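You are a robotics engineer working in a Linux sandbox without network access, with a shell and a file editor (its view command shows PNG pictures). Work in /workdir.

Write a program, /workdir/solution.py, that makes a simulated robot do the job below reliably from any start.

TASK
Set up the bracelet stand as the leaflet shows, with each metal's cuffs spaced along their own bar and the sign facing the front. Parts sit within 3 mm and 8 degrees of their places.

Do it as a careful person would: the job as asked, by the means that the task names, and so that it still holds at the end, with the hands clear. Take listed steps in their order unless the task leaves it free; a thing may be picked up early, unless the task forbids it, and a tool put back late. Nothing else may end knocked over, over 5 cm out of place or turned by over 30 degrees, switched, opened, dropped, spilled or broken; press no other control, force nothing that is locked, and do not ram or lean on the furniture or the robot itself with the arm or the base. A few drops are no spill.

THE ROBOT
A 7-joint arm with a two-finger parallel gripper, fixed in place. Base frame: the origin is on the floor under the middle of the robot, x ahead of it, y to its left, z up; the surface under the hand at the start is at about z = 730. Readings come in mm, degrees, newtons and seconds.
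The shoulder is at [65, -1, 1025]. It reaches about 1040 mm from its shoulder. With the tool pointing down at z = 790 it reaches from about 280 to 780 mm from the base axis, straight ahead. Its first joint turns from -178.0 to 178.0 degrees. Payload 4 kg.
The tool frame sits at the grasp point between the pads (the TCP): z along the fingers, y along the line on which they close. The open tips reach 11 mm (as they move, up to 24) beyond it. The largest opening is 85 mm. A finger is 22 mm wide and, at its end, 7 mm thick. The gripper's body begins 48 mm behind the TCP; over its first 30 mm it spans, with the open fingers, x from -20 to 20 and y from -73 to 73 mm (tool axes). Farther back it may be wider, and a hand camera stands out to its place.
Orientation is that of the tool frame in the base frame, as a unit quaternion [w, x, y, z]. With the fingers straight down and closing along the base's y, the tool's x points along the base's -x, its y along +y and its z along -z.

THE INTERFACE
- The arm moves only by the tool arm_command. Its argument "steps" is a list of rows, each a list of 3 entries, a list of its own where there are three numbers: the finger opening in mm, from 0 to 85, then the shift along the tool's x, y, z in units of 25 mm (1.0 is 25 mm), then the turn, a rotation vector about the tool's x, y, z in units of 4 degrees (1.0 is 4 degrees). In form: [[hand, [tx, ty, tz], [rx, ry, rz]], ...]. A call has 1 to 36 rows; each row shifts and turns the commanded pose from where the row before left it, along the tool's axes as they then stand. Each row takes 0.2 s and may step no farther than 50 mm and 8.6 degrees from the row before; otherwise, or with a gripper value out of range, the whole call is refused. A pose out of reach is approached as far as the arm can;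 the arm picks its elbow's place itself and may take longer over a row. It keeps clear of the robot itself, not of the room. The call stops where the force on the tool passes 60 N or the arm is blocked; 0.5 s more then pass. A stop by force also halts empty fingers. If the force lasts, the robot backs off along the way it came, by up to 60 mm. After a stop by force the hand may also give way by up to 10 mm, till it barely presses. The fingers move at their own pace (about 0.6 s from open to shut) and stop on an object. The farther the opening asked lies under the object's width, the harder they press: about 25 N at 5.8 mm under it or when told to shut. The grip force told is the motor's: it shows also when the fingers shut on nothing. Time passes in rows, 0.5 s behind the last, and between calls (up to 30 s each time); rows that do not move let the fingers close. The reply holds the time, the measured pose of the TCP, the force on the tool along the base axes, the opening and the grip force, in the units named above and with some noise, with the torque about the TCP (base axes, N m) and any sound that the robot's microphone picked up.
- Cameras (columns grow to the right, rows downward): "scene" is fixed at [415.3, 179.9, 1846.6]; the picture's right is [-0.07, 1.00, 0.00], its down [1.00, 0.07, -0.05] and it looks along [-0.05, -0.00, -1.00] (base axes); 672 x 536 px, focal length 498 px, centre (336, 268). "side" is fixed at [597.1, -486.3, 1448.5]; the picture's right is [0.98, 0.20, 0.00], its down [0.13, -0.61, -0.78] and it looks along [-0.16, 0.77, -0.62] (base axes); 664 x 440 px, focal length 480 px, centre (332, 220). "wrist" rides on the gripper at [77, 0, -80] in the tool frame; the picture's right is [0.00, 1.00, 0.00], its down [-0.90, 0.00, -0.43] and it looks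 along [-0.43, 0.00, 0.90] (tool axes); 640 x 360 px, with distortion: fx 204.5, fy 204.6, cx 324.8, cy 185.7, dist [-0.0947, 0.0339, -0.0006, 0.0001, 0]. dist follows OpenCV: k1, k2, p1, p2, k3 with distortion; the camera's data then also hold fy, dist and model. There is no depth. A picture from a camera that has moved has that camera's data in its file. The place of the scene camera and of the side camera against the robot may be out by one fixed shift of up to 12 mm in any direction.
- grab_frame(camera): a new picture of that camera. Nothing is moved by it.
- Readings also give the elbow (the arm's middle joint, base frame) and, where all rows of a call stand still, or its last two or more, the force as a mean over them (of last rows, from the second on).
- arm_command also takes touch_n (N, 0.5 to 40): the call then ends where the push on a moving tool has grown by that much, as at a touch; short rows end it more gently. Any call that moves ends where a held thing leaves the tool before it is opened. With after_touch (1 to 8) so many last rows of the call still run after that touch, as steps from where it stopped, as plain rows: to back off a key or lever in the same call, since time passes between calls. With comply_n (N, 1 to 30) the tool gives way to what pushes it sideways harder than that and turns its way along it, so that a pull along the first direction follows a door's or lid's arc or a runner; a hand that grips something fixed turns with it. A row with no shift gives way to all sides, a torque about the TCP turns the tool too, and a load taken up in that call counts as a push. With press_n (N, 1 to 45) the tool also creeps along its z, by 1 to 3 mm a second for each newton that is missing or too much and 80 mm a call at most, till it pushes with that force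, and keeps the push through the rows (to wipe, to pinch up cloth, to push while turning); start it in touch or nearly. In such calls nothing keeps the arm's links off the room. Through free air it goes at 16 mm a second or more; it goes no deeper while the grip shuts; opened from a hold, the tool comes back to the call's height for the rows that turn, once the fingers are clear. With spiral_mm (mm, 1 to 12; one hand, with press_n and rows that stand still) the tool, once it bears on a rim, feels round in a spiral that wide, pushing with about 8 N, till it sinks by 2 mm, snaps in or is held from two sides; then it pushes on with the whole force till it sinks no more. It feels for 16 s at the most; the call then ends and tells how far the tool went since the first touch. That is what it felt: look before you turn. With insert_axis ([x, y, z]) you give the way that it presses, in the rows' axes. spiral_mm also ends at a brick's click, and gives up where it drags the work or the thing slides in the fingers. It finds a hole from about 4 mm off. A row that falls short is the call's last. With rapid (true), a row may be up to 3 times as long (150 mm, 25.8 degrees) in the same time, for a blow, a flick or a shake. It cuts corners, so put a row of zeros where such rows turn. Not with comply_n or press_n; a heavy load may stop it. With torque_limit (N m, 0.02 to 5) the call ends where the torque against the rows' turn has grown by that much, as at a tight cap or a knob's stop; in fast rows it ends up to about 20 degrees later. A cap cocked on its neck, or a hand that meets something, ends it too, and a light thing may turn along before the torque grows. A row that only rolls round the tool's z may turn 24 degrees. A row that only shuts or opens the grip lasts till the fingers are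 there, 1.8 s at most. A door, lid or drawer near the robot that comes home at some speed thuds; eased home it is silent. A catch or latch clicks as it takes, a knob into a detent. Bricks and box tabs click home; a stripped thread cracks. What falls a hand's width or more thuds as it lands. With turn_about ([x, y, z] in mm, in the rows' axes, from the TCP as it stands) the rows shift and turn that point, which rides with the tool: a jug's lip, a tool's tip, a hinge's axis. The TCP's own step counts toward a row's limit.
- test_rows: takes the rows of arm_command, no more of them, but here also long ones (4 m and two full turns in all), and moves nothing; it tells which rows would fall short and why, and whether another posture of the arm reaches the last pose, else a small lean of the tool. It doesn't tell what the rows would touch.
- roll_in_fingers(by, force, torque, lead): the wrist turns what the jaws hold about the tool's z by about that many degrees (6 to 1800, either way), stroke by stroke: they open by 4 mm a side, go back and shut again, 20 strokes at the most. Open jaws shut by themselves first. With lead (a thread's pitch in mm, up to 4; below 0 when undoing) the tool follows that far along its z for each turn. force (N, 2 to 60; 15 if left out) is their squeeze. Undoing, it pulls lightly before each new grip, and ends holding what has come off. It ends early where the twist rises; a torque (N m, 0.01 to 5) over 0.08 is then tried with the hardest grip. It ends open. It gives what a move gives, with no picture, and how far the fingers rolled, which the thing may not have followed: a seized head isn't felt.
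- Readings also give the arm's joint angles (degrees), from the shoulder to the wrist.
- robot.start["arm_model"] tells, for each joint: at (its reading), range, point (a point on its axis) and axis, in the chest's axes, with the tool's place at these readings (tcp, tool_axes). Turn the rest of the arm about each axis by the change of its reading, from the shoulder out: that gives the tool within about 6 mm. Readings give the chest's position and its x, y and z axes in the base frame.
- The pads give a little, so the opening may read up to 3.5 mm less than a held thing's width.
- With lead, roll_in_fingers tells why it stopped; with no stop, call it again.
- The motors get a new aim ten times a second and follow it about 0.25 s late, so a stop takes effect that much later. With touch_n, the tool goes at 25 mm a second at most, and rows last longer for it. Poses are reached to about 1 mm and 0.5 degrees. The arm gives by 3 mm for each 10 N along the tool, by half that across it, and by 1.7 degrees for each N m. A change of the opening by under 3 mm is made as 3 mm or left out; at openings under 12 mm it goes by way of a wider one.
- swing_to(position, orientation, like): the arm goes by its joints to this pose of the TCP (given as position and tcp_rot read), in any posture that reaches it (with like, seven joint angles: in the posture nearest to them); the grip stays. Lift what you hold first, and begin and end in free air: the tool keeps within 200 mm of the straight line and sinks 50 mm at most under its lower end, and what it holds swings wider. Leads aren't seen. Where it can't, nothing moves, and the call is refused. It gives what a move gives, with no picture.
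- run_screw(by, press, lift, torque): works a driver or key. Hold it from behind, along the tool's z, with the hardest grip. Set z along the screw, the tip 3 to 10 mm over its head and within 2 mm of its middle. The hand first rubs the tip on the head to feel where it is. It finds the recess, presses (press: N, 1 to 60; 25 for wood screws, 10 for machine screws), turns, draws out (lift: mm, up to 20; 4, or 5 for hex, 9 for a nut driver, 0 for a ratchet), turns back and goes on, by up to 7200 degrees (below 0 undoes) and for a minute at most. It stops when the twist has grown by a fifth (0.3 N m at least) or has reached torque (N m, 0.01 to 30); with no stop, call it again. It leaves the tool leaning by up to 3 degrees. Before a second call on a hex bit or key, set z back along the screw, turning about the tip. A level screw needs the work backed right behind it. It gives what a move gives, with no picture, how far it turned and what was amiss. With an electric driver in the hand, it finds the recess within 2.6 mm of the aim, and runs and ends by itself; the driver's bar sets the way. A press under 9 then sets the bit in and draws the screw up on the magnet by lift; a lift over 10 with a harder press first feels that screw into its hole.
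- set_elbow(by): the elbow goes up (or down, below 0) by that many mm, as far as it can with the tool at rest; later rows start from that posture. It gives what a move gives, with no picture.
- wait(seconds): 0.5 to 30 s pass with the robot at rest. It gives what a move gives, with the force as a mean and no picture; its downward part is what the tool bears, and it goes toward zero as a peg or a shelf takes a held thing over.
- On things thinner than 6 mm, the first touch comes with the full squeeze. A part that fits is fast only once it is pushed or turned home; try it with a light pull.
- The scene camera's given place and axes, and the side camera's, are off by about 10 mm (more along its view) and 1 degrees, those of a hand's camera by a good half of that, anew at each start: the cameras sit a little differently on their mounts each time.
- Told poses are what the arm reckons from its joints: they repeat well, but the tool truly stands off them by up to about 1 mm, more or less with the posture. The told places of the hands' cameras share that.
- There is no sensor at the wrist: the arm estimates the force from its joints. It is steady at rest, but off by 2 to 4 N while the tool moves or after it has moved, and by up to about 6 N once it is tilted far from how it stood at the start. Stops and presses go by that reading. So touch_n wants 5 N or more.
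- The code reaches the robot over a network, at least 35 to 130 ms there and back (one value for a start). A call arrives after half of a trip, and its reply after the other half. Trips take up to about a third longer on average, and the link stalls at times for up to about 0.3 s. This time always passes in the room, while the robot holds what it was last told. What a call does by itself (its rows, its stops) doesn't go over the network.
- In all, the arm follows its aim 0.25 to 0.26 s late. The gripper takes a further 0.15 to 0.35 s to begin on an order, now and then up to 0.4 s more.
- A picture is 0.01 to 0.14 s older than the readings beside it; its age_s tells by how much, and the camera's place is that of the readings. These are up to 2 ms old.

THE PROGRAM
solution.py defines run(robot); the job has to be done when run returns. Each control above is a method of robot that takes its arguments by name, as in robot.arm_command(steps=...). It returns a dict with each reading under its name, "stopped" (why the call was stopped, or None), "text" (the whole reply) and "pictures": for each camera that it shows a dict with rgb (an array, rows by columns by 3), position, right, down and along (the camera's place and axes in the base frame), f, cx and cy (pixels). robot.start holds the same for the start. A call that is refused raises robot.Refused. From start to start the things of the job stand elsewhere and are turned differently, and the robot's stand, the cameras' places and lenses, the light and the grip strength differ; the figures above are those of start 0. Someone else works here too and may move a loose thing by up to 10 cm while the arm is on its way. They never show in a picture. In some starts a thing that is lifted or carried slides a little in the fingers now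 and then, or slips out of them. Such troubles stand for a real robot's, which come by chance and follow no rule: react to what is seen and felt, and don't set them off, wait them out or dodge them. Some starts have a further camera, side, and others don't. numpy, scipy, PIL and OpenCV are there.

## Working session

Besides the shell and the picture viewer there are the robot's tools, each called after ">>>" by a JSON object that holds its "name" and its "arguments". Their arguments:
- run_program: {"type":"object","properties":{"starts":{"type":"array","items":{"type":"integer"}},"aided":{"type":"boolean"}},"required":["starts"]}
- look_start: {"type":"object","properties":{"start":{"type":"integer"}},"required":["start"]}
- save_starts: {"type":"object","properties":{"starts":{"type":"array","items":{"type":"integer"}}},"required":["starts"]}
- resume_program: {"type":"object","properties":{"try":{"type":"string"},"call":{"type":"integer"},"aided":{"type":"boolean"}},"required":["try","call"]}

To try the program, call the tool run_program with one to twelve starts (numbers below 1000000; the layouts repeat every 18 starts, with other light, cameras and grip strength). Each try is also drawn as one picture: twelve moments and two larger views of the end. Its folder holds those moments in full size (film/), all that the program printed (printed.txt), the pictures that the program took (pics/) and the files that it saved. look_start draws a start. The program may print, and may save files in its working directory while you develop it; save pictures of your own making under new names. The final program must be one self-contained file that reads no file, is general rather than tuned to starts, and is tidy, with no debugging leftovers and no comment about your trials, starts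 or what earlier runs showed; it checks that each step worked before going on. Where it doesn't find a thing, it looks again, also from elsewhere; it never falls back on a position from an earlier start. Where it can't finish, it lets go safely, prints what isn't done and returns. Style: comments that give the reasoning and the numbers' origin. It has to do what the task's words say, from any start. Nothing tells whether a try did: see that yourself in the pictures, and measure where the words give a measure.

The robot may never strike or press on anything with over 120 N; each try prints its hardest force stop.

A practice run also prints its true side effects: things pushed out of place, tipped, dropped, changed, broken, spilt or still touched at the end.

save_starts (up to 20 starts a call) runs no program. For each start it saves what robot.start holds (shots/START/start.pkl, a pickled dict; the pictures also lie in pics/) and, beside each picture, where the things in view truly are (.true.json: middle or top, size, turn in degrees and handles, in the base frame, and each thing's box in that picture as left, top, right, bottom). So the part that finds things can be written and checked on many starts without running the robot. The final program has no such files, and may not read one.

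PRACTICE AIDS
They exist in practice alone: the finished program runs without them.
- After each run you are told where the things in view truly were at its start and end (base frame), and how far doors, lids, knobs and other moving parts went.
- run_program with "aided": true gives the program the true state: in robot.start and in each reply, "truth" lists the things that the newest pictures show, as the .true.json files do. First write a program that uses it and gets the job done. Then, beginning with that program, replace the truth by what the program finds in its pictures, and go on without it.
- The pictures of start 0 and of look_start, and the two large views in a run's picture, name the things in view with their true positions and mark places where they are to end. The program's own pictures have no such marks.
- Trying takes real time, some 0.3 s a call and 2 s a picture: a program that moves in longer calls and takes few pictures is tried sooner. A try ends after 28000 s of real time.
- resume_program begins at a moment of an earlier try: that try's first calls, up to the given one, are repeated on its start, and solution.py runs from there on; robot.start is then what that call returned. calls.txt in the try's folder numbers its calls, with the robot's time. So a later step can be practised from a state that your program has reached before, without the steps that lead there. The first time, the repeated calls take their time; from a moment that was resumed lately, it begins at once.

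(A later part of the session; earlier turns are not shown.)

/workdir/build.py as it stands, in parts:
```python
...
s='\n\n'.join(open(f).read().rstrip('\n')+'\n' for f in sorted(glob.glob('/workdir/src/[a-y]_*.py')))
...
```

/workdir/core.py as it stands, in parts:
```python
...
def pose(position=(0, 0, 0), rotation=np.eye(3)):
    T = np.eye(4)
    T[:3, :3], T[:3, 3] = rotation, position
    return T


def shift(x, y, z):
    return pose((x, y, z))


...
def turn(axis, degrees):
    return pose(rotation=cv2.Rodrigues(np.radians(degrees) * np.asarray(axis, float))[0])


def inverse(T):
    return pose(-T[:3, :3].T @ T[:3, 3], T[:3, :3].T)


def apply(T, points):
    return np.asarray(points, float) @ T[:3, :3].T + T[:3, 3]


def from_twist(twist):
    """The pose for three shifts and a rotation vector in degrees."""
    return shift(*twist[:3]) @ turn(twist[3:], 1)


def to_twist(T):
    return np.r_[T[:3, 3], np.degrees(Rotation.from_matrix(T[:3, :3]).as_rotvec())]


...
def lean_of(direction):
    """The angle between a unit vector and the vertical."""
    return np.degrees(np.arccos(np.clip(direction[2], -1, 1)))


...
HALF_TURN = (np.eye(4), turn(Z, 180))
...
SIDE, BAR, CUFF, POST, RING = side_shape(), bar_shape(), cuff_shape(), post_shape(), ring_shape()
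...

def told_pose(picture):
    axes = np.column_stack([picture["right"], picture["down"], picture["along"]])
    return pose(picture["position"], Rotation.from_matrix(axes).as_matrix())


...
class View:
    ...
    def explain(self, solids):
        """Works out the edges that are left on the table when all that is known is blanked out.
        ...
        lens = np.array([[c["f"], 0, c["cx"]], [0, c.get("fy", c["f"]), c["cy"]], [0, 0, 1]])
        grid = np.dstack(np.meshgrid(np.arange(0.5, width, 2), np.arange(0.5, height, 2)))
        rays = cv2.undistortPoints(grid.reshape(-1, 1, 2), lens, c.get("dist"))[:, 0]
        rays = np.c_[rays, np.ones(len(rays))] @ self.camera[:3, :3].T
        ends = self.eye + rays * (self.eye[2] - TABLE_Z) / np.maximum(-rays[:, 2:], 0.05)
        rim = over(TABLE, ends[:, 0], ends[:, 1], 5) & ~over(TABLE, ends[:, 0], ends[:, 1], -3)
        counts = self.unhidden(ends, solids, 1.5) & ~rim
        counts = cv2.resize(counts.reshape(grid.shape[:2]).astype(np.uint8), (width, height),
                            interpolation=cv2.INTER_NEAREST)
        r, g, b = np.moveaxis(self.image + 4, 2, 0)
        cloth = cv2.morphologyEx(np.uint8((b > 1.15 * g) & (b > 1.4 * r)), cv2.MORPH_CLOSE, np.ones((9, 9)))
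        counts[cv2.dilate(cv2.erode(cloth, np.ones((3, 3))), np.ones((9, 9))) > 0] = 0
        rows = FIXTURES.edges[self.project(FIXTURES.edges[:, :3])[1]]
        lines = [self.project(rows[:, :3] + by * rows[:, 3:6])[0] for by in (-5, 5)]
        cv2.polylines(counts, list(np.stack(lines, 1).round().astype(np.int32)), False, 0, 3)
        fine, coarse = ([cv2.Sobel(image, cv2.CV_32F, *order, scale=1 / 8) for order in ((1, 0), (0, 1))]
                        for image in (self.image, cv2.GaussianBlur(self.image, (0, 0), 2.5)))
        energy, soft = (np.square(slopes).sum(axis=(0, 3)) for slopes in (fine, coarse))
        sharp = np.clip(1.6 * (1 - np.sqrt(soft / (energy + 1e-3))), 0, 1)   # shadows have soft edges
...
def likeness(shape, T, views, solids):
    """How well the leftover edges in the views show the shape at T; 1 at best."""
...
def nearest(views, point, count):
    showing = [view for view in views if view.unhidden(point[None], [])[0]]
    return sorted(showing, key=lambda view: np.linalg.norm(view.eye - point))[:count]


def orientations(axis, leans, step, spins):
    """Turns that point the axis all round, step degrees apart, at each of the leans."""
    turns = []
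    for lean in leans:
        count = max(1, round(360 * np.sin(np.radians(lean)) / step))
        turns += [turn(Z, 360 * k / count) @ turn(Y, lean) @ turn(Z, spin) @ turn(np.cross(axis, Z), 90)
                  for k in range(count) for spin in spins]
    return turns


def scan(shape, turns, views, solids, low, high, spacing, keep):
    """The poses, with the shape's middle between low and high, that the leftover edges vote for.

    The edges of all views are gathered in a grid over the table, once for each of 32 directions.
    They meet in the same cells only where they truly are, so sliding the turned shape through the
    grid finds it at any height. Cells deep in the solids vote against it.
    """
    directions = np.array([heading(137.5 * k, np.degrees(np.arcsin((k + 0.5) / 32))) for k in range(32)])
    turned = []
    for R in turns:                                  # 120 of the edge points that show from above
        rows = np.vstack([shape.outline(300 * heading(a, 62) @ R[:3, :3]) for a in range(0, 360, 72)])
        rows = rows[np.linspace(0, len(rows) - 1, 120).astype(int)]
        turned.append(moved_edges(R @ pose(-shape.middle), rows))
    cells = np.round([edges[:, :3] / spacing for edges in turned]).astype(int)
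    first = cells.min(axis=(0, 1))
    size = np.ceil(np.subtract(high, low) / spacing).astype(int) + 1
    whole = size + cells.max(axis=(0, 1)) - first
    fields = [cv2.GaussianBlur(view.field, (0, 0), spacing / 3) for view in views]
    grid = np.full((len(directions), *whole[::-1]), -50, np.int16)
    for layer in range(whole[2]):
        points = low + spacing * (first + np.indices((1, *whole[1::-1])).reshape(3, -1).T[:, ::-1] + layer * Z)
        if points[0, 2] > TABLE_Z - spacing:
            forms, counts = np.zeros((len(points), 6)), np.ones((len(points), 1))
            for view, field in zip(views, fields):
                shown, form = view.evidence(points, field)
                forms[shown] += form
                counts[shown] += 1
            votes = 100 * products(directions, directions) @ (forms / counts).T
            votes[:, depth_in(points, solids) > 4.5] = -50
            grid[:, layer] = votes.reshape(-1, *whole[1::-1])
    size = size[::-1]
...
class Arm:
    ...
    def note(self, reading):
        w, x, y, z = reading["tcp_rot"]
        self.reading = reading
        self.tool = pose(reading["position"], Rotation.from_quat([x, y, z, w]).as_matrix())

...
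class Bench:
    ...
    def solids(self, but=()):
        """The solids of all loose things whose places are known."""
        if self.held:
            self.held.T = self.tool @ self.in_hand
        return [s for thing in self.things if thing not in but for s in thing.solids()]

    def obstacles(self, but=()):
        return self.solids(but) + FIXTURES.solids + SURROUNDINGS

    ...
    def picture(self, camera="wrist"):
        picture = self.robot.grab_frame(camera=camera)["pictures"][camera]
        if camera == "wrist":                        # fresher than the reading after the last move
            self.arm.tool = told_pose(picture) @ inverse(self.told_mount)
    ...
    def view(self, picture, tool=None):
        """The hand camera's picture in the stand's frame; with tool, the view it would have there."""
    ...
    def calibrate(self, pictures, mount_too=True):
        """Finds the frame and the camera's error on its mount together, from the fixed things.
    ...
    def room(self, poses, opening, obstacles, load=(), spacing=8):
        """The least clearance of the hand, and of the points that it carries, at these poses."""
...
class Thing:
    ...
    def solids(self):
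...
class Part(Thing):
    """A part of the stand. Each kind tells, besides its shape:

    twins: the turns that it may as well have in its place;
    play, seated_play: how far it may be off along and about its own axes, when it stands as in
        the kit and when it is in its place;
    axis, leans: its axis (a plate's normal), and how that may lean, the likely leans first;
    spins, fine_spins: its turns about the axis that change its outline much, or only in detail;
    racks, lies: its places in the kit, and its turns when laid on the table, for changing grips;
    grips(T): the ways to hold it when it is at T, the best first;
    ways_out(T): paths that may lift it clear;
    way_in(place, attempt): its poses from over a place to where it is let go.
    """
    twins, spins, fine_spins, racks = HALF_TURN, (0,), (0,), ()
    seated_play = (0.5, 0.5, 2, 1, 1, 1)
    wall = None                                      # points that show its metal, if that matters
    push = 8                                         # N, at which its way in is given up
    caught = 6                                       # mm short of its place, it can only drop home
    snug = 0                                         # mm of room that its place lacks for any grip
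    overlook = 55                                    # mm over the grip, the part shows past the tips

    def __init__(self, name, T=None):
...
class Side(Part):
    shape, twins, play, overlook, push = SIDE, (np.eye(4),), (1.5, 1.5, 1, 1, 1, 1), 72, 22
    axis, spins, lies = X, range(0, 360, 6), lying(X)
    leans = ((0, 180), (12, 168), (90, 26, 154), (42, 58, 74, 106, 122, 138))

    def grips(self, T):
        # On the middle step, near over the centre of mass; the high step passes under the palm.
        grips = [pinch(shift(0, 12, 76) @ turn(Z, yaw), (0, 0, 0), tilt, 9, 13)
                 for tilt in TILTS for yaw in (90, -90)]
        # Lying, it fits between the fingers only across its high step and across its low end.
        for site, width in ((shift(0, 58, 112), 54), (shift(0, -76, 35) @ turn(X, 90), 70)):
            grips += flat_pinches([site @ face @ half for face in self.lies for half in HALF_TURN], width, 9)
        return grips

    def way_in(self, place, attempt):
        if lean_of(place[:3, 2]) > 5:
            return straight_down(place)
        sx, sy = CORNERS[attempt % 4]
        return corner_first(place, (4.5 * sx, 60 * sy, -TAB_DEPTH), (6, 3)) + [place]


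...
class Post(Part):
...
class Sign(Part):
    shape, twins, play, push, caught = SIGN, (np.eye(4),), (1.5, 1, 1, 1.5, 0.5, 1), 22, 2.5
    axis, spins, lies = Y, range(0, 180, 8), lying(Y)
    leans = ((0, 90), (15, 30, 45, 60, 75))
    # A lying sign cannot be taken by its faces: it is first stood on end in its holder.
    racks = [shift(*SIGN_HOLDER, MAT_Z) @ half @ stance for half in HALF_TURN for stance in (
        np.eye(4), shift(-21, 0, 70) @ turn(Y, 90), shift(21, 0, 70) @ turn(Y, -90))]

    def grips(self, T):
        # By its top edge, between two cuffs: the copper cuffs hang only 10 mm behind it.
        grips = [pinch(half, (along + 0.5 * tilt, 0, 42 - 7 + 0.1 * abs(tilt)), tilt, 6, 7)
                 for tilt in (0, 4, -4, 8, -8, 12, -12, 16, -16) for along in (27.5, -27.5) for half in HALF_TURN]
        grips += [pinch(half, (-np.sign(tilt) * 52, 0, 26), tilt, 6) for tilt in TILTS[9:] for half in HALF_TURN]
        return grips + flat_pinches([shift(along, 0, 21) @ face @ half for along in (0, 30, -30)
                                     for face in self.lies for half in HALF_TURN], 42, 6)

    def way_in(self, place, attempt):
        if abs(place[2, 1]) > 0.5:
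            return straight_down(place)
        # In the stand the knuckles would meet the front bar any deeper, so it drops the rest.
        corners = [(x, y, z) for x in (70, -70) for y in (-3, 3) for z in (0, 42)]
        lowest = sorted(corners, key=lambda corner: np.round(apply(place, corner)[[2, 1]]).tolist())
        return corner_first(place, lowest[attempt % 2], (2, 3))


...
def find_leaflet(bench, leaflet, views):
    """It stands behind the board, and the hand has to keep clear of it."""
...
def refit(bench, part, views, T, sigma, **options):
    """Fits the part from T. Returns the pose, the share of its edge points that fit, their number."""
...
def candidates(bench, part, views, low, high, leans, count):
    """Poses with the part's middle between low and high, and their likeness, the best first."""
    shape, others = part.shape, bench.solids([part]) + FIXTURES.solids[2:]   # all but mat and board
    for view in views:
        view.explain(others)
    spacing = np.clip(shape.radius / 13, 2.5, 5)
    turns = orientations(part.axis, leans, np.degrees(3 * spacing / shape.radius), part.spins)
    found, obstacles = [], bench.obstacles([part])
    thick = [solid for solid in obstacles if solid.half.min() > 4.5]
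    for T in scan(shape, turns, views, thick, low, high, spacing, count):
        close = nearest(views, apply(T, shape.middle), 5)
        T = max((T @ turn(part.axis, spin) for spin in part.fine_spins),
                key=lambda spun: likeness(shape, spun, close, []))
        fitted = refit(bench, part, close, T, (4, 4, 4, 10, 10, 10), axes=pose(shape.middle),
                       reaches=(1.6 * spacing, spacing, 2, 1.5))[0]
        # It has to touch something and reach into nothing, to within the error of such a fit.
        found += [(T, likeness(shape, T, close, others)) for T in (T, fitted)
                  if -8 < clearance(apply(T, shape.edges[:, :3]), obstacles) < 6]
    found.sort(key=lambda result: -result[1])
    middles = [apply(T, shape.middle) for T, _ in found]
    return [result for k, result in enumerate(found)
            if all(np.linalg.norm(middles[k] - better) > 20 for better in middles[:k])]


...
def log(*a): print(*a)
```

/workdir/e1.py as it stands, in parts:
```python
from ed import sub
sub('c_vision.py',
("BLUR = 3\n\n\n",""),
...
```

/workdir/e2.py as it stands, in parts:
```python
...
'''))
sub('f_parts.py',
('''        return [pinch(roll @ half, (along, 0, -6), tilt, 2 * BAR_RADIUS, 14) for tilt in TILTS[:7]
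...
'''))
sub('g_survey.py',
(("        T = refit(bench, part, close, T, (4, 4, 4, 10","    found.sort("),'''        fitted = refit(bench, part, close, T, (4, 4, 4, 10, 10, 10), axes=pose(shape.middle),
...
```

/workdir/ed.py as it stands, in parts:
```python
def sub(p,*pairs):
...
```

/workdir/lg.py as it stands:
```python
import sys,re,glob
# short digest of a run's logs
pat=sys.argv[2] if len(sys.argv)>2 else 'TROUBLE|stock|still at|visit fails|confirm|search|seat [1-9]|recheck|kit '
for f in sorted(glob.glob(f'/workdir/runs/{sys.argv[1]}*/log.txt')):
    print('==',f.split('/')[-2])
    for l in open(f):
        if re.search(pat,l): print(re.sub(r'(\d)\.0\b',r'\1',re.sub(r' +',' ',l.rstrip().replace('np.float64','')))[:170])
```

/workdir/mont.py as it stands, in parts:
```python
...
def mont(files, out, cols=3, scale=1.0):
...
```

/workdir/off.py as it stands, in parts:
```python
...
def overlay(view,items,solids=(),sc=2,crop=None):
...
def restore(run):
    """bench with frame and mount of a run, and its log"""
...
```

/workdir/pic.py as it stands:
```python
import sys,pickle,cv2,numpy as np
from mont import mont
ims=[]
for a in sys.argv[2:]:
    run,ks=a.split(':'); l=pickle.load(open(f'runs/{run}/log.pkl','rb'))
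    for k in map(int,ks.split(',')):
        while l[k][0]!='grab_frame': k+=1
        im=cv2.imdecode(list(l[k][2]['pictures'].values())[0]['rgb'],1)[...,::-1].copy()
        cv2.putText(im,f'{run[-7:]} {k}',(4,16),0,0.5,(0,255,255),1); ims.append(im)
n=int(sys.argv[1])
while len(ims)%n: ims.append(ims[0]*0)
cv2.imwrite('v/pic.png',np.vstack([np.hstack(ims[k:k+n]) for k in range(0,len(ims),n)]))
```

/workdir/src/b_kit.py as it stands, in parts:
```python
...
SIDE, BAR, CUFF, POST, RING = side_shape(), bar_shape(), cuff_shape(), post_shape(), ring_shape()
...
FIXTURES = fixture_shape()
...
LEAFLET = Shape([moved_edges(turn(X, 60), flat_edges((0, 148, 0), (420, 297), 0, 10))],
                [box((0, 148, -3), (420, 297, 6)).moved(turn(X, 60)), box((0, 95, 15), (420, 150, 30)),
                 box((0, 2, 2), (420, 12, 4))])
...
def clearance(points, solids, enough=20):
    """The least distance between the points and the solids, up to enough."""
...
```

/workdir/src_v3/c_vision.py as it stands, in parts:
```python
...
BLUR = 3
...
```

```bash
cd /workdir && python3 lg.py 016_start48; python3 lg.py 016_start45 'TROUBLE|stock|still at|visit fails|confirm|search|seat [1-9]|recheck|kit |peg|post'; python3 lg.py 016_start35 'inspect (post|brass ring|silver ring|sign)|letter|metals|recheck|peg'; python3 lg.py 016_start44 'inspect (post|brass ring|silver ring|sign)|letter|metals|peg|still|plan alu|inspect alu'
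```

```text
== 016_start48
[19] search post (0,) [(-53, 175, 19, 0.45), (-5, 261, 18, 0.09), (349, 20, 39, 0.05), (296, 151, 9, 0.05)]
[26] confirm post [-52.85 175.21 -5. 0. -0. -2.7 ] 0.75 0.41 3 0
[26] search ring (0, 35, 60, 90) [(235, 199, -18, 0.36), (-265, 369, -20, 0.29), (-250, 356, -13, 0.28), (361, 195, -20, 0.24)]
[38] confirm ring [235.13 198.9 -18.94 -25.12 24.61 72.34] 0.53 0.3 3 -1.2
[38] search ring (0, 35, 60, 90) [(-265, 369, -20, 0.29), (-250, 356, -13, 0.28), (361, 195, -20, 0.24), (-132, -11, -11, 0.23)]
[51] confirm ring [-252.25 361. -23. 0. 0. 0.38] 0.08 0.02 3 -0
[63] confirm ring [-261.24 343.28 -10.03 -71.43 72.06 67.96] 0.13 0.02 3 5.8
[76] confirm ring [361.11 195.59 -18.17 -27.52 29.83 69.63] 0.65 0.35 3 -1.1
[85] TROUBLE the side slipped out of the fingers [-329.12 77.71 140.19] 210.5
[96] stock 0.88 [-0.92 -0.23 0.16 -0.02 0.02 -0.09]
[96] still at side [-327.55 68.42 -5.78] 0.35 1132
[96] search side (0, 180) [(-187, -125, -19, 0.15), (-216, -130, -9, 0.14), (-205, -46, -24, 0.12), (-205, 44, -24, 0.11)]
[96] search side (12, 168) [(-204, -128, -7, 0.17), (-235, -126, -4, 0.16), (-120, -6, 31, 0.08), (-195, -61, -4, 0.07)]
[96] search side (90, 26, 154) [(-199, -128, 19, 0.22), (-236, -129, 19, 0.22), (-269, -133, 15, 0.18), (-170, -26, 6, 0.12)]
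[96] search side (42, 58, 74, 106, 122, 138) [(-173, -26, 50, 0.22), (-164, 5, 44, 0.2), (-190, 31, 35, 0.2), (-158, 7, 16, 0.19)]
[102] confirm side [-184.21 -192.83 -11.91 -52.46 50.1 78.89] 0.27 0.11 3 -2
[109] confirm side [-243.09 -188.99 -10.44 -51.04 44.47 77.9 ] 0.22 0.06 3 4.2
[116] confirm side [-140.34 -37.4 -1.01 0.31 -49.55 -0.04] 0.24 0.03 3 2.1
[116] recheck copper cuff [286.51 -69.91 16.83] 0.62 55
[116] recheck aluminium cuff [286.68 130.29 17.37] 0.64 64
[116] recheck silver ring [235.76 199.5 -18.96] 0.33 92
[131] search side (0, 180) [(-210, -5, -19, 0.13), (420, -180, 21, 0.08), (259, -174, 28, 0.08), (369, -164, 44, 0.07)]
[131] search side (12, 168) [(-235, 15, 21, 0.18), (-235, -25, 21, 0.15), (277, -149, 38, 0.13), (406, -154, 27, 0.11)]
[131] search side (90, 26, 154) [(471, 403, 76, 0.22), (283, 241, 75, 0.19), (302, -184, 35, 0.11), (-225, 35, 26, 0.11)]
[131] search side (42, 58, 74, 106, 122, 138) [(477, 408, 76, 0.2), (465, 405, 41, 0.16), (24, -177, 51, 0.12), (276, 241, 81, 0.1)]
[142] confirm side [419.23 387.2 106.47 61.82 113.86 73.94] 0.12 0.06 3 -2.9
[160] confirm side [ 306.27 186.73 77.95 -111.59 30.53 73.4 ] 0.21 0 3 -3.1
[175] search side (0, 180) [(-210, -35, -24, 0.16), (-210, -5, -24, 0.15), (342, -178, 39, 0.13), (287, -178, 46, 0.09)]
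[175] search side (12, 168) [(-19, -119, 5, 0.13), (-58, -120, 1, 0.13), (15, -120, 1, 0.1), (269, -178, 14, 0.05)]
[175] search side (90, 26, 154) [(50, -89, 41, 0.16), (212, -144, 48, 0.09), (292, -170, 20, 0.08), (-67, -26, 37, 0.08)]
[175] search side (42, 58, 74, 106, 122, 138) [(180, 285, 81, 0.32), (594, 119, 9, 0.14), (564, 116, 17, 0.14), (235, 290, 61, 0.12)]
[185] confirm side [136.02 270.82 80.52 -92.89 61.51 -68.88] 0.26 0.09 3 -6.1
[192] confirm side [ 83.7 -136.7 36.11 -111.67 11.3 83.61] 0.15 0.01 3 -8.8
[201] confirm side [-209.57 -97.93 -19.12 -70.34 -67.85 -67.71] 0.44 0.15 3 -5.2
[208] confirm side [-210.42 -49.92 -19.23 -69.86 -68.27 -68.28] 0.44 0.13 3 -5.7
== 016_start45
[18] search post (0,) [(-128, 236, 10, 0.39), (-199, 287, 10, 0.16), (-159, 282, 12, 0.16), (-28, 280, 23, 0.15)]
[25] search post (68, 80, 92, 104) [(-168, 280, -5, 0.36), (-156, 251, -17, 0.14), (235, 198, -6, 0.12), (-131, 237, -4, 0.12)]
[32] confirm post [-177.03 264.65 -11.9 34.46 102.96 41.44] 0.3 0.11 3 -3.2
[32] search post (14, 28, 42, 56, 116, 130) [(-126, 238, 11, 0.21), (236, 202, -3, 0.12), (527, 80, 3, 0.11), (-109, 256, -8, 0.1)]
[39] confirm post [-129.25 236.46 -15.16 11.79 5.02 13.91] 0.39 0.15 3 -2.7
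[51] confirm post [-185.12 285.27 -7.16 -0.82 -4.53 1.38] 0.31 0.14 3 -3
[58] confirm post [-151.96 289.33 -2.22 1.45 -1.25 -0.84] 0.22 0.02 3 -2.9
[58] search ring (0, 35, 60, 90) [(260, 212, -24, 0.52), (520, 93, -22, 0.4), (-151, 274, -7, 0.22), (-132, 226, -13, 0.21)]
[70] confirm ring [259.51 211.52 -23. -0. -0. -0.61] 0.68 0.44 3 -0
[70] search ring (0, 35, 60, 90) [(520, 93, -22, 0.4), (12, 282, -14, 0.33), (-179, 279, -15, 0.23), (-151, 274, -7, 0.22)]
[80] confirm ring [520.62 92.77 -23. -0. -0. 0.82] 0.5 0.36 3 -0
[91] confirm ring [ 22.37 282.93 -13.91 -48.81 54.3 76.95] 0.34 0.14 3 -2
[102] confirm ring [-172.89 281.89 -20.13 -56.23 53.1 78.06] 0.47 0.27 3 -4.8
[112] confirm ring [-151.77 281.77 -17.04 -45. 44.77 82.67] 0.45 0.26 3 -2
[124] confirm ring [-121.44 234.77 -17.64 -26.22 47.31 44.45] 0.26 0.08 3 -1.8
[139] search post (0,) [(519, 91, 9, 0.14), (-158, 275, 19, 0.1), (305, 130, 24, 0.09), (-114, 253, 7, 0.08)]
[139] search post (68, 80, 92, 104) [(-87, 237, -17, 0.34), (550, 86, -13, 0.19), (523, 63, -18, 0.18), (493, 107, -21, 0.12)]
[147] confirm post [-65.11 228.27 -10.55 69.06 -92.14 -76. ] 0.61 0.28 3 -0.2
[161] search ring (0, 35, 60, 90) [(523, 93, -24, 0.41), (265, 210, -22, 0.22), (318, 253, -20, 0.21), (180, 155, -19, 0.13)]
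[169] confirm ring [520.44 93.4 -23. -0. 0. 1.77] 0.71 0.45 3 -0
[250] TROUBLE the bar slipped out of the fingers [-277.82 85.54 46.36] 591.5
[261] stock 0.91 [-0.46 -0.46 0.11 -0.05 0.01 -0.07]
[261] still at bar [-276.49 62.69 -5.24] 0.92 665
[269] confirm bar [-276.64 62.6 -6.21 68.81 -68.75 -69.56] 0.79 0.47 3 -0.2
[269] recheck aluminium cuff [334.55 -69.95 17.03] 0.27 15
[269] recheck brass cuff [286.64 30.22 17.16] 0 1
[269] recheck aluminium cuff [286.93 130.11 17.34] 0.55 88
[269] recheck copper cuff [383.14 130.12 17.27] 0.48 27
[269] recheck silver ring [520.79 94.55 -22.93] 0.5 8
[448] seat 1 True [0.53 0.85 0.8 ] [-0.3, -0.5, 2.2] [29.8, 32.6, -11.3, 111.3, 10.4, 39.7, -2.6]
== 016_start35
[41] metals [[0.5, 0.44], [0.49, 0.43], [0.47, 0.44], [0.22, 0.65], [0.22, 0.63], [0.21, 0.63], [0.07, 0.13], [0.06, 0.12], [0.05, 0.11], [0.04, 0.69], [0.1, 0.2]]
[299] peg 3 0.72 [(51, 65), (56, 74), (70, 54), (78, 50), (88, 45), (11, 34), (42, 55), (45, 56), (48, 69)]
[316] inspect post [ 0. -0.08 -0.61 -0.69 -0.1 -0.03] 0.89 111 550.3
[320] inspect post [ 0.01 -0.47 0.8 -0.27 0.01 -0.04] 0.76 228 554.6
[324] inspect post [ 0.01 -0.12 -0.17 -0.35 0.14 -0.02] 0.75 334 559.2
[343] inspect brass ring [-0.13 0.06 0.54 -0.04 -0.1 -0. ] 0.58 53 592.2
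[343] inspect brass ring [-0.13 0.06 0.54 -0.04 -0.1 -0. ] 0.58 53 592.2
[343] inspect brass ring [-0.13 0.06 0.54 -0.04 -0.1 -0. ] 0.58 53 592.2
[362] inspect silver ring [-0.14 -0.01 1.52 0.01 -0.24 0. ] 0.57 58 644.2
[362] inspect silver ring [-0.14 -0.01 1.52 0.01 -0.24 0. ] 0.57 58 644.2
[362] inspect silver ring [-0.14 -0.01 1.52 0.01 -0.24 0. ] 0.57 58 644.2
[369] lettering 0.45 [0.006000000052154064, 0.047200001776218414]
[369] lettering 0.6 [0.0034000000450760126, 0.002099999925121665]
[389] inspect sign [ 0.05 0.14 -0.61 -0.61 -0.06 -0.15] 1 69 693.2
[397] recheck aluminium cuff [-54.65 61.92 105.79] 0.6 227
[397] recheck aluminium cuff [ 56.12 60.55 105.95] 0.61 247
== 016_start44
[135] metals [[0.54, 0.48], [0.53, 0.48], [0.52, 0.45], [0.26, 0.67], [0.26, 0.69], [0.25, 0.67], [0.12, 0.16], [0.11, 0.13], [0.1, 0.14], [0.16, 0.24], [-0, 0.68]]
[221] plan aluminium cuff 4 13 1 [-55. 62. 105.8 0. 0. 0. ]
[238] inspect aluminium cuff [ 0.97 -1.23 0.14 0.08 -0.9 0.22] 1 58 485.4
[238] plan aluminium cuff 4.6 13 1 [ 0. 62. 105.8 0. 0. 0. ]
[255] inspect aluminium cuff [-1.02 -0.78 0.11 -0.17 -0.96 0.52] 0.98 59 513.4
[255] plan aluminium cuff 4.8 13 1 [ 55. 62. 105.8 0. 0. 180. ]
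[273] inspect aluminium cuff [ 1.04 0.53 0.12 0.35 -0.96 0.33] 0.83 58 543.4
[388] peg 1 0.79 [(51, 23), (62, 25), (71, 28), (87, 36), (3, 40), (6, 37), (10, 32), (22, 18), (43, 15)]
[405] inspect post [ 0.06 -0.1 0.5 -0.02 0.11 0.02] 0.9 116 760.5
[408] inspect post [ 0.23 -0.33 0.8 -0.08 0.06 0. ] 0.82 228 764.3
[412] inspect post [ 0.2 -0.28 0.07 -0.3 0.03 -0.02] 0.77 334 769.4
[431] inspect brass ring [ 0.02 0.01 -0.09 -0.07 -0.02 0. ] 0.42 50 805.3
[431] inspect brass ring [ 0.02 0.01 -0.09 -0.07 -0.02 0. ] 0.42 50 805.3
[431] inspect brass ring [ 0.02 0.01 -0.09 -0.07 -0.02 0. ] 0.42 50 805.3
[441] still at brass ring [162.07 -36.79 13.81] 0.55 194
```

```bash
cd /workdir && python3 pic.py 3 016_start45:17,19,22,25 016_start48:86,90 && cat > clr.py <<'E'
import sys; sys.path.insert(0,'/workdir')
from off import *
def trace(run,a,z,solids):
    b,lg,at=restore(run); prev=None
    for k in range(max(a-3,1),z):
        n,arg,r=lg[k]
        if n=='arm_command' and prev is not None and k>=a:
            T=prev; out=[]
            for h,t,w in arg['steps']:
                T=T@from_twist(np.r_[np.array(t)*25,np.array(w)*4])
                out.append(round(float(b.room([inverse(b.frame)@T],max(h,1),solids,spacing=4))))
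            print(k,round(arg['steps'][0][0]),min(out),len(out),(inverse(b.frame)@T)[:3,3].round(),r['ft_force'],[l for l in r['text'].split('\n') if 'ound' in l])
        if 'tcp_rot' in r: b.arm.note(r); prev=b.arm.tool
if __name__=='__main__':
    trace(sys.argv[1],int(sys.argv[2]),int(sys.argv[3]),Post('p',shift(*map(float,sys.argv[4:7]))).solids())
E
python3 clr.py 016_start45 2 26 -129 235.5 -14; python3 lg.py 016_start44 'search|confirm' | head -24
```

```text
2 85 20 9 [ 48.  69. 331.] [-1.6, 1.8, -0.1] []
4 85 20 10 [-242.   36.  162.] [-1.6, -1.8, 1.4] []
6 85 20 14 [-124.  161.  157.] [-0.1, 1.4, 0.5] []
8 85 20 7 [-85. -55. 149.] [1.0, 0.3, 1.8] []
10 85 20 17 [109.  86. 136.] [1.6, -1.4, 0.0] []
12 85 20 9 [296. 132. 149.] [-0.4, 0.0, 1.1] []
15 85 20 7 [395. -18. 149.] [0.4, -0.5, -2.1] []
17 85 20 10 [279. -65. 159.] [0.8, -0.3, -0.9] []
19 85 20 15 [-132.  207.   69.] [1.4, -0.5, 1.3] []
21 85 20 20 [-120.  237.   74.] [-2.0, -0.4, -0.7] []
23 85 20 36 [-134.  242.   74.] [1.4, -0.7, 0.3] []
24 85 20 1 [-134.  243.   75.] [-1.1, -2.0, -0.7] []
== 016_start44
[18] search post (0,) [(251, -23, 19, 0.48), (-28, 127, 10, 0.14), (260, 327, 8, 0.07), (198, -27, 34, 0.07)]
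[27] confirm post [251.06 -23.09 -5. -0. 0. 50.18] 0.88 0.5 3 0
[27] search ring (0, 35, 60, 90) [(-30, 128, -14, 0.59), (-258, 353, -10, 0.26), (261, 332, -24, 0.25), (112, 152, -19, 0.15)]
[36] confirm ring [-40.23 116.36 -2.1 37.8 29.11 -72.08] 0.11 0.05 3 5.3
[55] confirm ring [260.91 332.13 -23. -0. -0. 1.75] 0.66 0.44 3 -0
[55] search ring (0, 35, 60, 90) [(-30, 128, -14, 0.59), (-227, 331, 7, 0.27), (-271, 362, -17, 0.26), (-245, 335, -19, 0.25)]
[64] confirm ring [-14.78 116.04 -4. 39.93 41.83 -82.64] 0.07 0.03 3 2.8
[75] confirm ring [-221.46 344.51 8.86 -4.17 86.21 4.07] 0.26 0.12 3 4.9
[84] confirm ring [-266.24 353.1 -23. 0. 0. 0.27] 0.08 0.02 3 -0
[97] confirm ring [-232.66 342.68 -11.31 59.86 30.23 -118.54] 0.28 0.06 3 4.4
[108] confirm ring [-199.66 300.17 -5.96 51.09 49.93 -79.86] 0.31 0.22 3 3.7
[125] search ring (0, 35, 60, 90) [(-113, 149, -14, 0.58), (317, 251, -20, 0.16), (550, 330, -19, 0.12), (292, 138, 61, 0.08)]
[135] confirm ring [-112.69 150.16 -14. 0. 0. 1.33] 0.83 0.55 3 -0
[452] confirm brass ring [171.64 -48.25 4. -0. 0. -0.03] 0.2 0.03 3 -3.9
[452] search brass ring (0, 35, 60, 90) [(287, -80, -19, 0.18), (244, 20, 64, 0.11), (205, -39, -7, 0.09), (204, 56, -9, 0.09)]
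[463] confirm brass ring [282.72 -80.86 -7.45 60.17 74.64 -60.15] 0.27 0.06 3 -0.4
[486] search brass ring (0, 35, 60, 90) [(308, 123, -6, 0.28), (333, 128, -16, 0.26), (300, 26, -13, 0.24), (361, 129, -19, 0.23)]
[498] confirm brass ring [293.4 130.63 -11.53 -69.36 73.42 65.68] 0.26 0.07 3 -4.5
[510] confirm brass ring [322.48 131.65 -8.07 56.76 56.42 -76.68] 0.34 0.11 3 -1.8
[522] confirm brass ring [288.51 21.5 -17.11 -63.27 72.3 63.76] 0.29 0.09 3 -4.3
[535] confirm brass ring [352.87 138.19 -20.78 -66.52 66.07 70.76] 0.51 0.07 3 -5
[547] confirm brass ring [276.26 140.96 -9.95 47.58 45.04 -83.08] 0.25 0.07 3 -3.4
[566] search brass ring (0, 35, 60, 90) [(319, 126, -10, 0.27), (287, 29, -9, 0.24), (370, 30, -6, 0.22), (331, 27, -11, 0.2)]
```

View /workdir/v/pic.png

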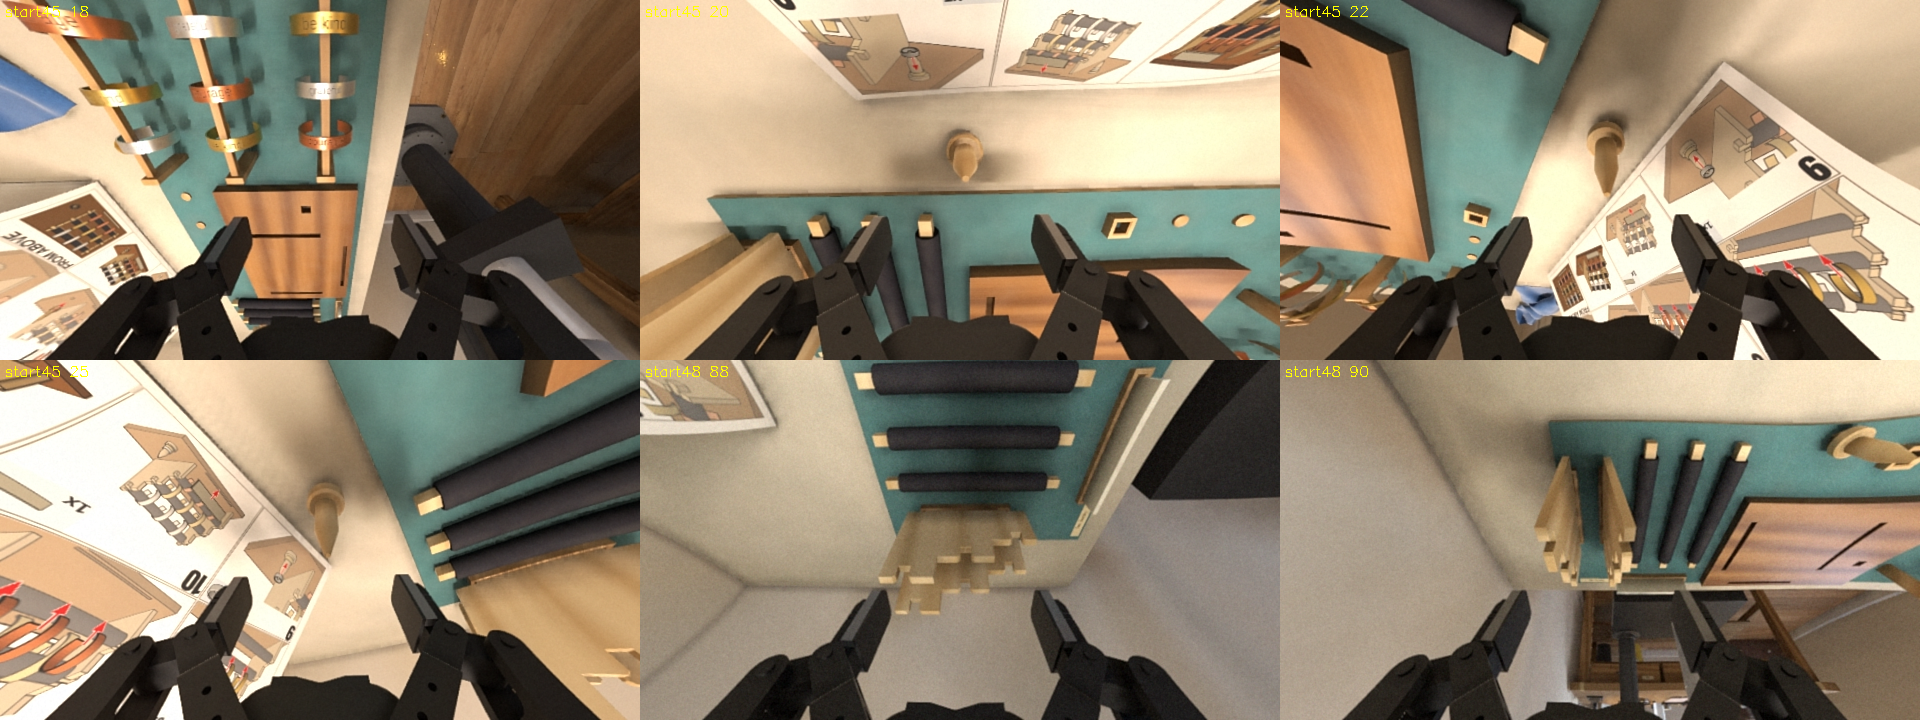

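```bash
cd /workdir && cat >> off.py <<'E'
def resurvey(run):
    """bench as after the kit's refit in the survey of that run, its log, at, and the survey's views"""
    b,lg,at=restore(run)
    k=int([x for x in open(f'/workdir/runs/{run}/log.txt') if 'survey' in x][0][1:].split(']')[0])
    views=[b.view(r['pictures']['wrist']) for n,a,r in lg[:k+1] if n=='grab_frame' and 'wrist' in r['pictures']]
    find_leaflet(b,b.things[-1],views)
    for p in b.things[:-1]: p.T=refit(b,p,nearest(views,p.T[:3,3],4),p.T,p.play)[0]
    return b,lg,at,views
def looks(lg,at,a,z): return [at(k) for k in range(a,z+1) if lg[k][0]=='grab_frame']
E
cat > t26.py <<'E'
from off import *
ims=[]
for run in ('016_start45','016_start44','016_start48'):
    b,lg,at,views=resurvey(run); L=b.things[-1]; print(run,to_twist(L.T))
    for v in (views[0],views[2]):
        v.explain(b.solids()+FIXTURES.solids[2:]); f=v.field; m=np.uint8(np.clip(np.hypot(f[...,0],f[...,1])*255,0,255))
        im=overlay(v,[(LEAFLET,L.T)],sc=1); im[f[...,2]<0.5]//=2; ims.append(im)
mont(ims,'v/pic.png',3)
E
OMP_NUM_THREADS=1 python3 t26.py
```

```text
016_start45 [ -7.42 288.98 -21.76  -0.05  -0.18   0.5 ]
016_start44 [ -1.53 296.24 -26.66  -0.03  -0.21  -0.45]
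016_start48 [  0.82 266.72 -26.65   0.72  -0.12  -8.97]
```

View /workdir/v/pic.png

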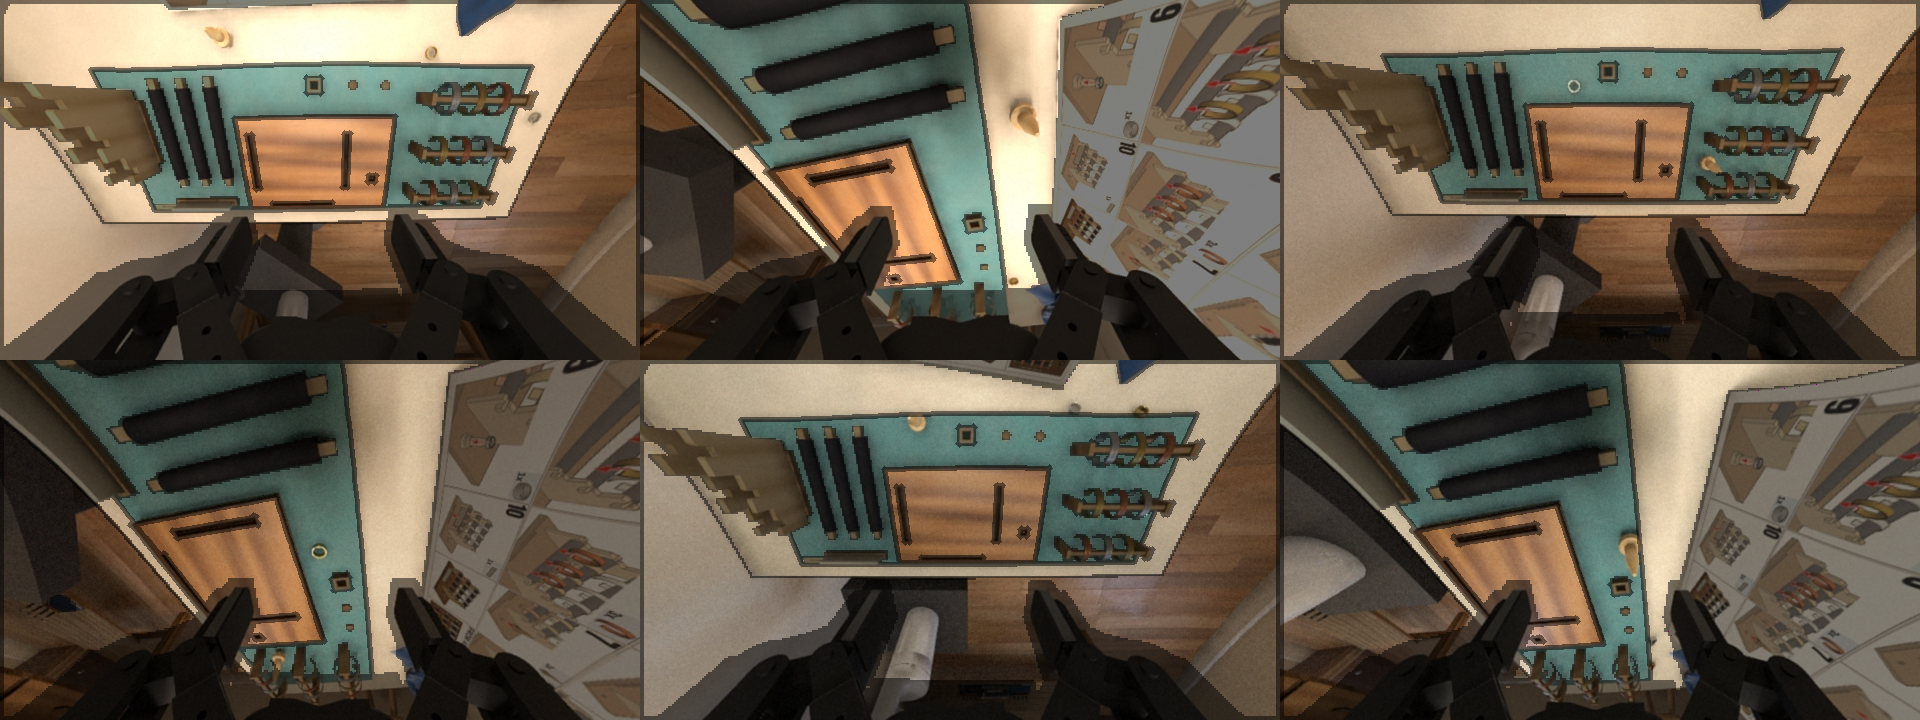

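```bash
cd /workdir && cat > t27.py <<'E'
from off import *
b,lg,at,_=resurvey('016_start45'); views=looks(lg,at,19,25); part=Post('p'); shape=POST
print(shape.middle,shape.radius)
middle=np.array([-128,236,10.]); others=b.solids()+FIXTURES.solids[2:]
for v in views: v.explain(others)
G=shift(-129,235.5,-14); print(likeness(shape,G,views,others),refit(b,part,views,G,(2,2,1,1,1,.01))[1:])
turns=orientations(part.axis,(0,),10,(0,)); print(len(turns))
for T in scan(shape,turns,views,[s for s in b.obstacles() if s.half.min()>4.5],middle-12,middle+12,3.1,3):
    T2=refit(b,part,views,T,(4,4,4,10,10,10),axes=pose(shape.middle),reaches=(5,3.1,2,1.5))[0]
    print(to_twist(T),to_twist(T2),[round(clearance(apply(t,shape.edges[:,:3]),b.obstacles()),1) for t in (T,T2)],likeness(shape,T2,views,others))
print(candidates(b,part,views,middle-12,middle+12,(0,),3))
E
OMP_NUM_THREADS=1 python3 t27.py; sed -n 1,6p runs/016_start45/log.txt | cut -c1-200; python3 clr.py 016_start45 26 58 -129 235.5 -14 | awk '$3<20'
```

```text
[ 0.   0.  24.5] 38.748806433230946
0.3612336706956385 (np.float64(0.7626112759643917), 337)
1
[-127.6  242.6   -7.9    0.     0.     0. ] [-128.43  242.74   -7.94    2.09    2.41   -1.1 ] [np.float64(6.1), np.float64(5.6)] 0.12559392668262787
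[-127.6  230.2  -17.2    0.     0.     0. ] [-129.05  233.02  -19.88    0.67    0.76    4.04] [np.float64(-3.2), np.float64(-6.0)] 0.18419722720718815
[-130.7  230.2   -4.8    0.     0.     0. ] [-129.06  233.07   -3.77    1.12   -1.59    3.4 ] [np.float64(9.2), np.float64(9.9)] 0.11193080302514356
[(array([[   0.47,   -0.88,    0.  , -128.71],
       [   0.88,    0.47,   -0.  ,  235.38],
       [  -0.  ,    0.  ,    1.  ,  -13.71],
       [   0.  ,    0.  ,    0.  ,    1.  ]]), np.float64(0.4063799411172314))]
[18] survey 0.96 [434.32 302.88 757.33   0.03  -0.07 -45.01] [ 3.05  6.45 -5.55 -0.1   0.27  0.83]
[18]   search post (0,) [(-128.0, 236.0, 10.0, 0.39), (-199.0, 287.0, 10.0, 0.16), (-159.0, 282.0, 12.0, 0.16), (-28.0, 280.0, 23.0, 0.15)]
[25]   search post (68, 80, 92, 104) [(-168.0, 280.0, -5.0, 0.36), (-156.0, 251.0, -17.0, 0.14), (235.0, 198.0, -6.0, 0.12), (-131.0, 237.0, -4.0, 0.12)]
[32]   confirm post [-177.03  264.65  -11.9    34.46  102.96   41.44] 0.3 0.11 3 -3.2
[32]   search post (14, 28, 42, 56, 116, 130) [(-126.0, 238.0, 11.0, 0.21), (236.0, 202.0, -3.0, 0.12), (527.0, 80.0, 3.0, 0.11), (-109.0, 256.0, -8.0, 0.1)]
[39]   confirm post [-129.25  236.46  -15.16   11.79    5.02   13.91] 0.39 0.15 3 -2.7
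26 85 -1 20 [-173.  241.   47.] [-0.2, -1.3, 0.1] []
28 85 -1 22 [-174.  270.   84.] [1.7, -0.8, 0.5] []
30 85 5 36 [-162.  272.   79.] [1.8, 0.0, 0.2] []
40 85 12 20 [-203.  248.   77.] [0.8, -0.5, 0.8] []
41 85 18 2 [-203.  247.   62.] [0.1, 0.0, 1.5] []
52 85 5 22 [-162.  244.   64.] [-0.2, -1.2, 0.3] []
54 85 6 22 [-160.  277.   77.] [0.4, 0.1, -0.4] []
56 85 5 36 [-148.  277.   91.] [0.9, -1.1, 0.2] []
```

```bash
cd /workdir && cat > e3.py <<'E'
from ed import sub
sub('c_vision.py',
("    fields = [cv2.GaussianBlur(view.field, (0, 0), spacing / 3) for view in views]\n",
'''    blurs = [BLUR * spacing * view.picture["f"] / np.linalg.norm(view.eye - np.clip(view.eye, low, high))
             for view in views]                      # in pixels, so that no edge falls between cells
    fields = [cv2.GaussianBlur(view.field, (0, 0), blur) for view, blur in zip(views, blurs)]
'''),
("def told_pose(","BLUR, EXTRA, ERODE = 0.4, 1, 3\n\n\ndef told_pose("),
("np.ones((len(points), 1))","np.full((len(points), 1), EXTRA)"),
('''                            interpolation=cv2.INTER_NEAREST)
''','''                            interpolation=cv2.INTER_NEAREST)
        counts = cv2.erode(counts, np.ones((ERODE, ERODE)))
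'''),
(("def orientations(","def scan("),'''def orientations(axis, leans, step, spins, stances):
    """Turns that point the axis all round, step degrees apart, at each of the leans.

    A thing that lies about flat may have any of the spins; a steeper one rests in one of its stances.
    """
    turns = []
    for lean in leans:
        count = max(1, round(360 * np.sin(np.radians(lean)) / step))
        turns += [turn(Z, 360 * k / count) @ turn(Y, lean) @ turn(Z, spin) @ turn(np.cross(axis, Z), 90)
                  for k in range(count) for spin in (stances if 20 < lean < 160 else spins)]
    return turns


'''))
sub('g_survey.py',("part.spins)","part.spins, part.stances)"))
sub('f_parts.py',
("twins, spins, fine_spins, racks = HALF_TURN, (0,), (0,), ()","twins, spins, stances, fine_spins, racks = HALF_TURN, (0,), (0,), (0,), ()"),
("    spins, fine_spins: its turns about the axis that change its outline much, or only in detail;\n","    spins, fine_spins: its turns about the axis that change its outline much, or only in detail;\n    stances: the spins that set one of its edges on the ground;\n"),
("    leans = ((0, 180), (12, 168), (90, 26, 154), (42, 58, 74, 106, 122, 138))\n",
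 "    stances = (0, 28, -28, 90, -90, 154, -154, 180)\n    leans = ((90, 83, 97, 76, 104), (0, 180, 9, 171), (17, 163), (*range(25, 70, 7), *range(113, 158, 7)))\n"),
("    leans = ((0, 90), (15, 30, 45, 60, 75))\n","    leans, stances = ((0, 90, 80, 10), (19, 30, 40, 50, 60, 70)), (0, 90)\n"))
E
python3 e3.py; python3 build.py; cat > t28.py <<'E'
from off import *
import core
def stock(run,a,z,idx,fix=None):
    b,lg,at,_=resurvey(run)
    if fix: fix(b)
    pics=[v.picture for v in looks(lg,at,a,z)]; part=b.things[idx]; part.lost=True
    b.calibrate(pics,mount_too=False); return b,part,[b.view(p) for p in pics]
def f19(b): b.things[0].T=shift(100,0,0)
cases=[stock('014_start19',74,84,1,f19),stock('016_start48',86,96,0)]
for core.BLUR,core.EXTRA,core.ERODE in eval(sys.argv[1]):
  for b,part,views in cases:
    t=time.time(); part.leans
    f=candidates(b,part,views,(-530,-150,-24),(-170,270,100),part.leans[0],24)
    print(core.BLUR,core.EXTRA,core.ERODE,[(*apply(T,part.shape.middle).round().astype(int).tolist(),round(lean_of(T[:3,0])),round(float(a),2)) for T,a in f[:3]],round(time.time()-t),flush=True)
    others=b.solids([part])+FIXTURES.solids[2:]
    S=scan(SIDE,orientations(X,part.leans[0],7.7,part.spins,part.stances),views,[s for s in b.obstacles([part]) if s.half.min()>4.5],(-530,-150,-24),(-170,270,100),5,24)
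    m=apply(f[0][0],SIDE.middle); print('   rank',[k for k,T in enumerate(S) if np.linalg.norm(apply(T,SIDE.middle)-m)<10])
E
(OMP_NUM_THREADS=1 python3 t28.py "[(0.4,1,1),(0.4,1,3),(0.4,1,5)]" > v/a.txt 2>&1 & OMP_NUM_THREADS=1 python3 t28.py "[(0.4,3,3),(0.25,1,3),(0.6,1,3)]" > v/b.txt 2>&1; wait); cat v/a.txt v/b.txt
```

```text
0.4 1 1 [(-274, 37, 53, 85, 0.15), (-234, 41, 76, 92, 0.13), (-270, 65, 51, 83, 0.12)] 10
   rank [2]
0.4 1 1 [(-308, 82, 43, 98, 0.11), (-305, 22, 52, 91, 0.08), (-254, -156, 52, 63, 0.06)] 9
   rank [10]
0.4 1 3 [(-377, 70, 54, 90, 0.51), (-265, 67, 80, 105, 0.09), (-328, 20, 66, 80, 0.09)] 9
   rank [15]
0.4 1 3 [(-308, 82, 43, 98, 0.11), (-305, 22, 52, 91, 0.08), (-299, -122, 62, 92, 0.08)] 9
   rank [5]
0.4 1 5 [(-377, 70, 54, 90, 0.51), (-274, 37, 53, 85, 0.14), (-248, 64, 37, 80, 0.11)] 9
   rank [7]
0.4 1 5 [(-308, 82, 43, 98, 0.11), (-244, -121, 63, 93, 0.09), (-312, 39, 42, 95, 0.08)] 10
   rank [11]
0.4 3 3 [(-377, 70, 54, 90, 0.51), (-251, 82, 74, 100, 0.2), (-308, 51, 76, 79, 0.18)] 9
   rank [12]
0.4 3 3 [(-303, 75, 22, 98, 0.1), (-305, 22, 52, 91, 0.08), (-303, -127, 73, 106, 0.07)] 9
   rank [11]
0.25 1 3 [(-377, 70, 54, 90, 0.51), (-251, 71, 73, 100, 0.21), (-274, 2, 54, 84, 0.14)] 10
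   rank [8]
0.25 1 3 [(-320, 69, 54, 98, 0.5), (-244, -127, 59, 90, 0.1), (-303, 75, 22, 98, 0.1)] 9
   rank [5]
0.6 1 3 [(-255, -14, 68, 75, 0.15), (-275, 45, 54, 84, 0.11), (-265, 67, 80, 105, 0.09)] 9
   rank [12]
0.6 1 3 [(-308, 82, 43, 98, 0.11), (-312, 39, 42, 95, 0.08), (-254, -156, 52, 63, 0.07)] 9
   rank [8]
```

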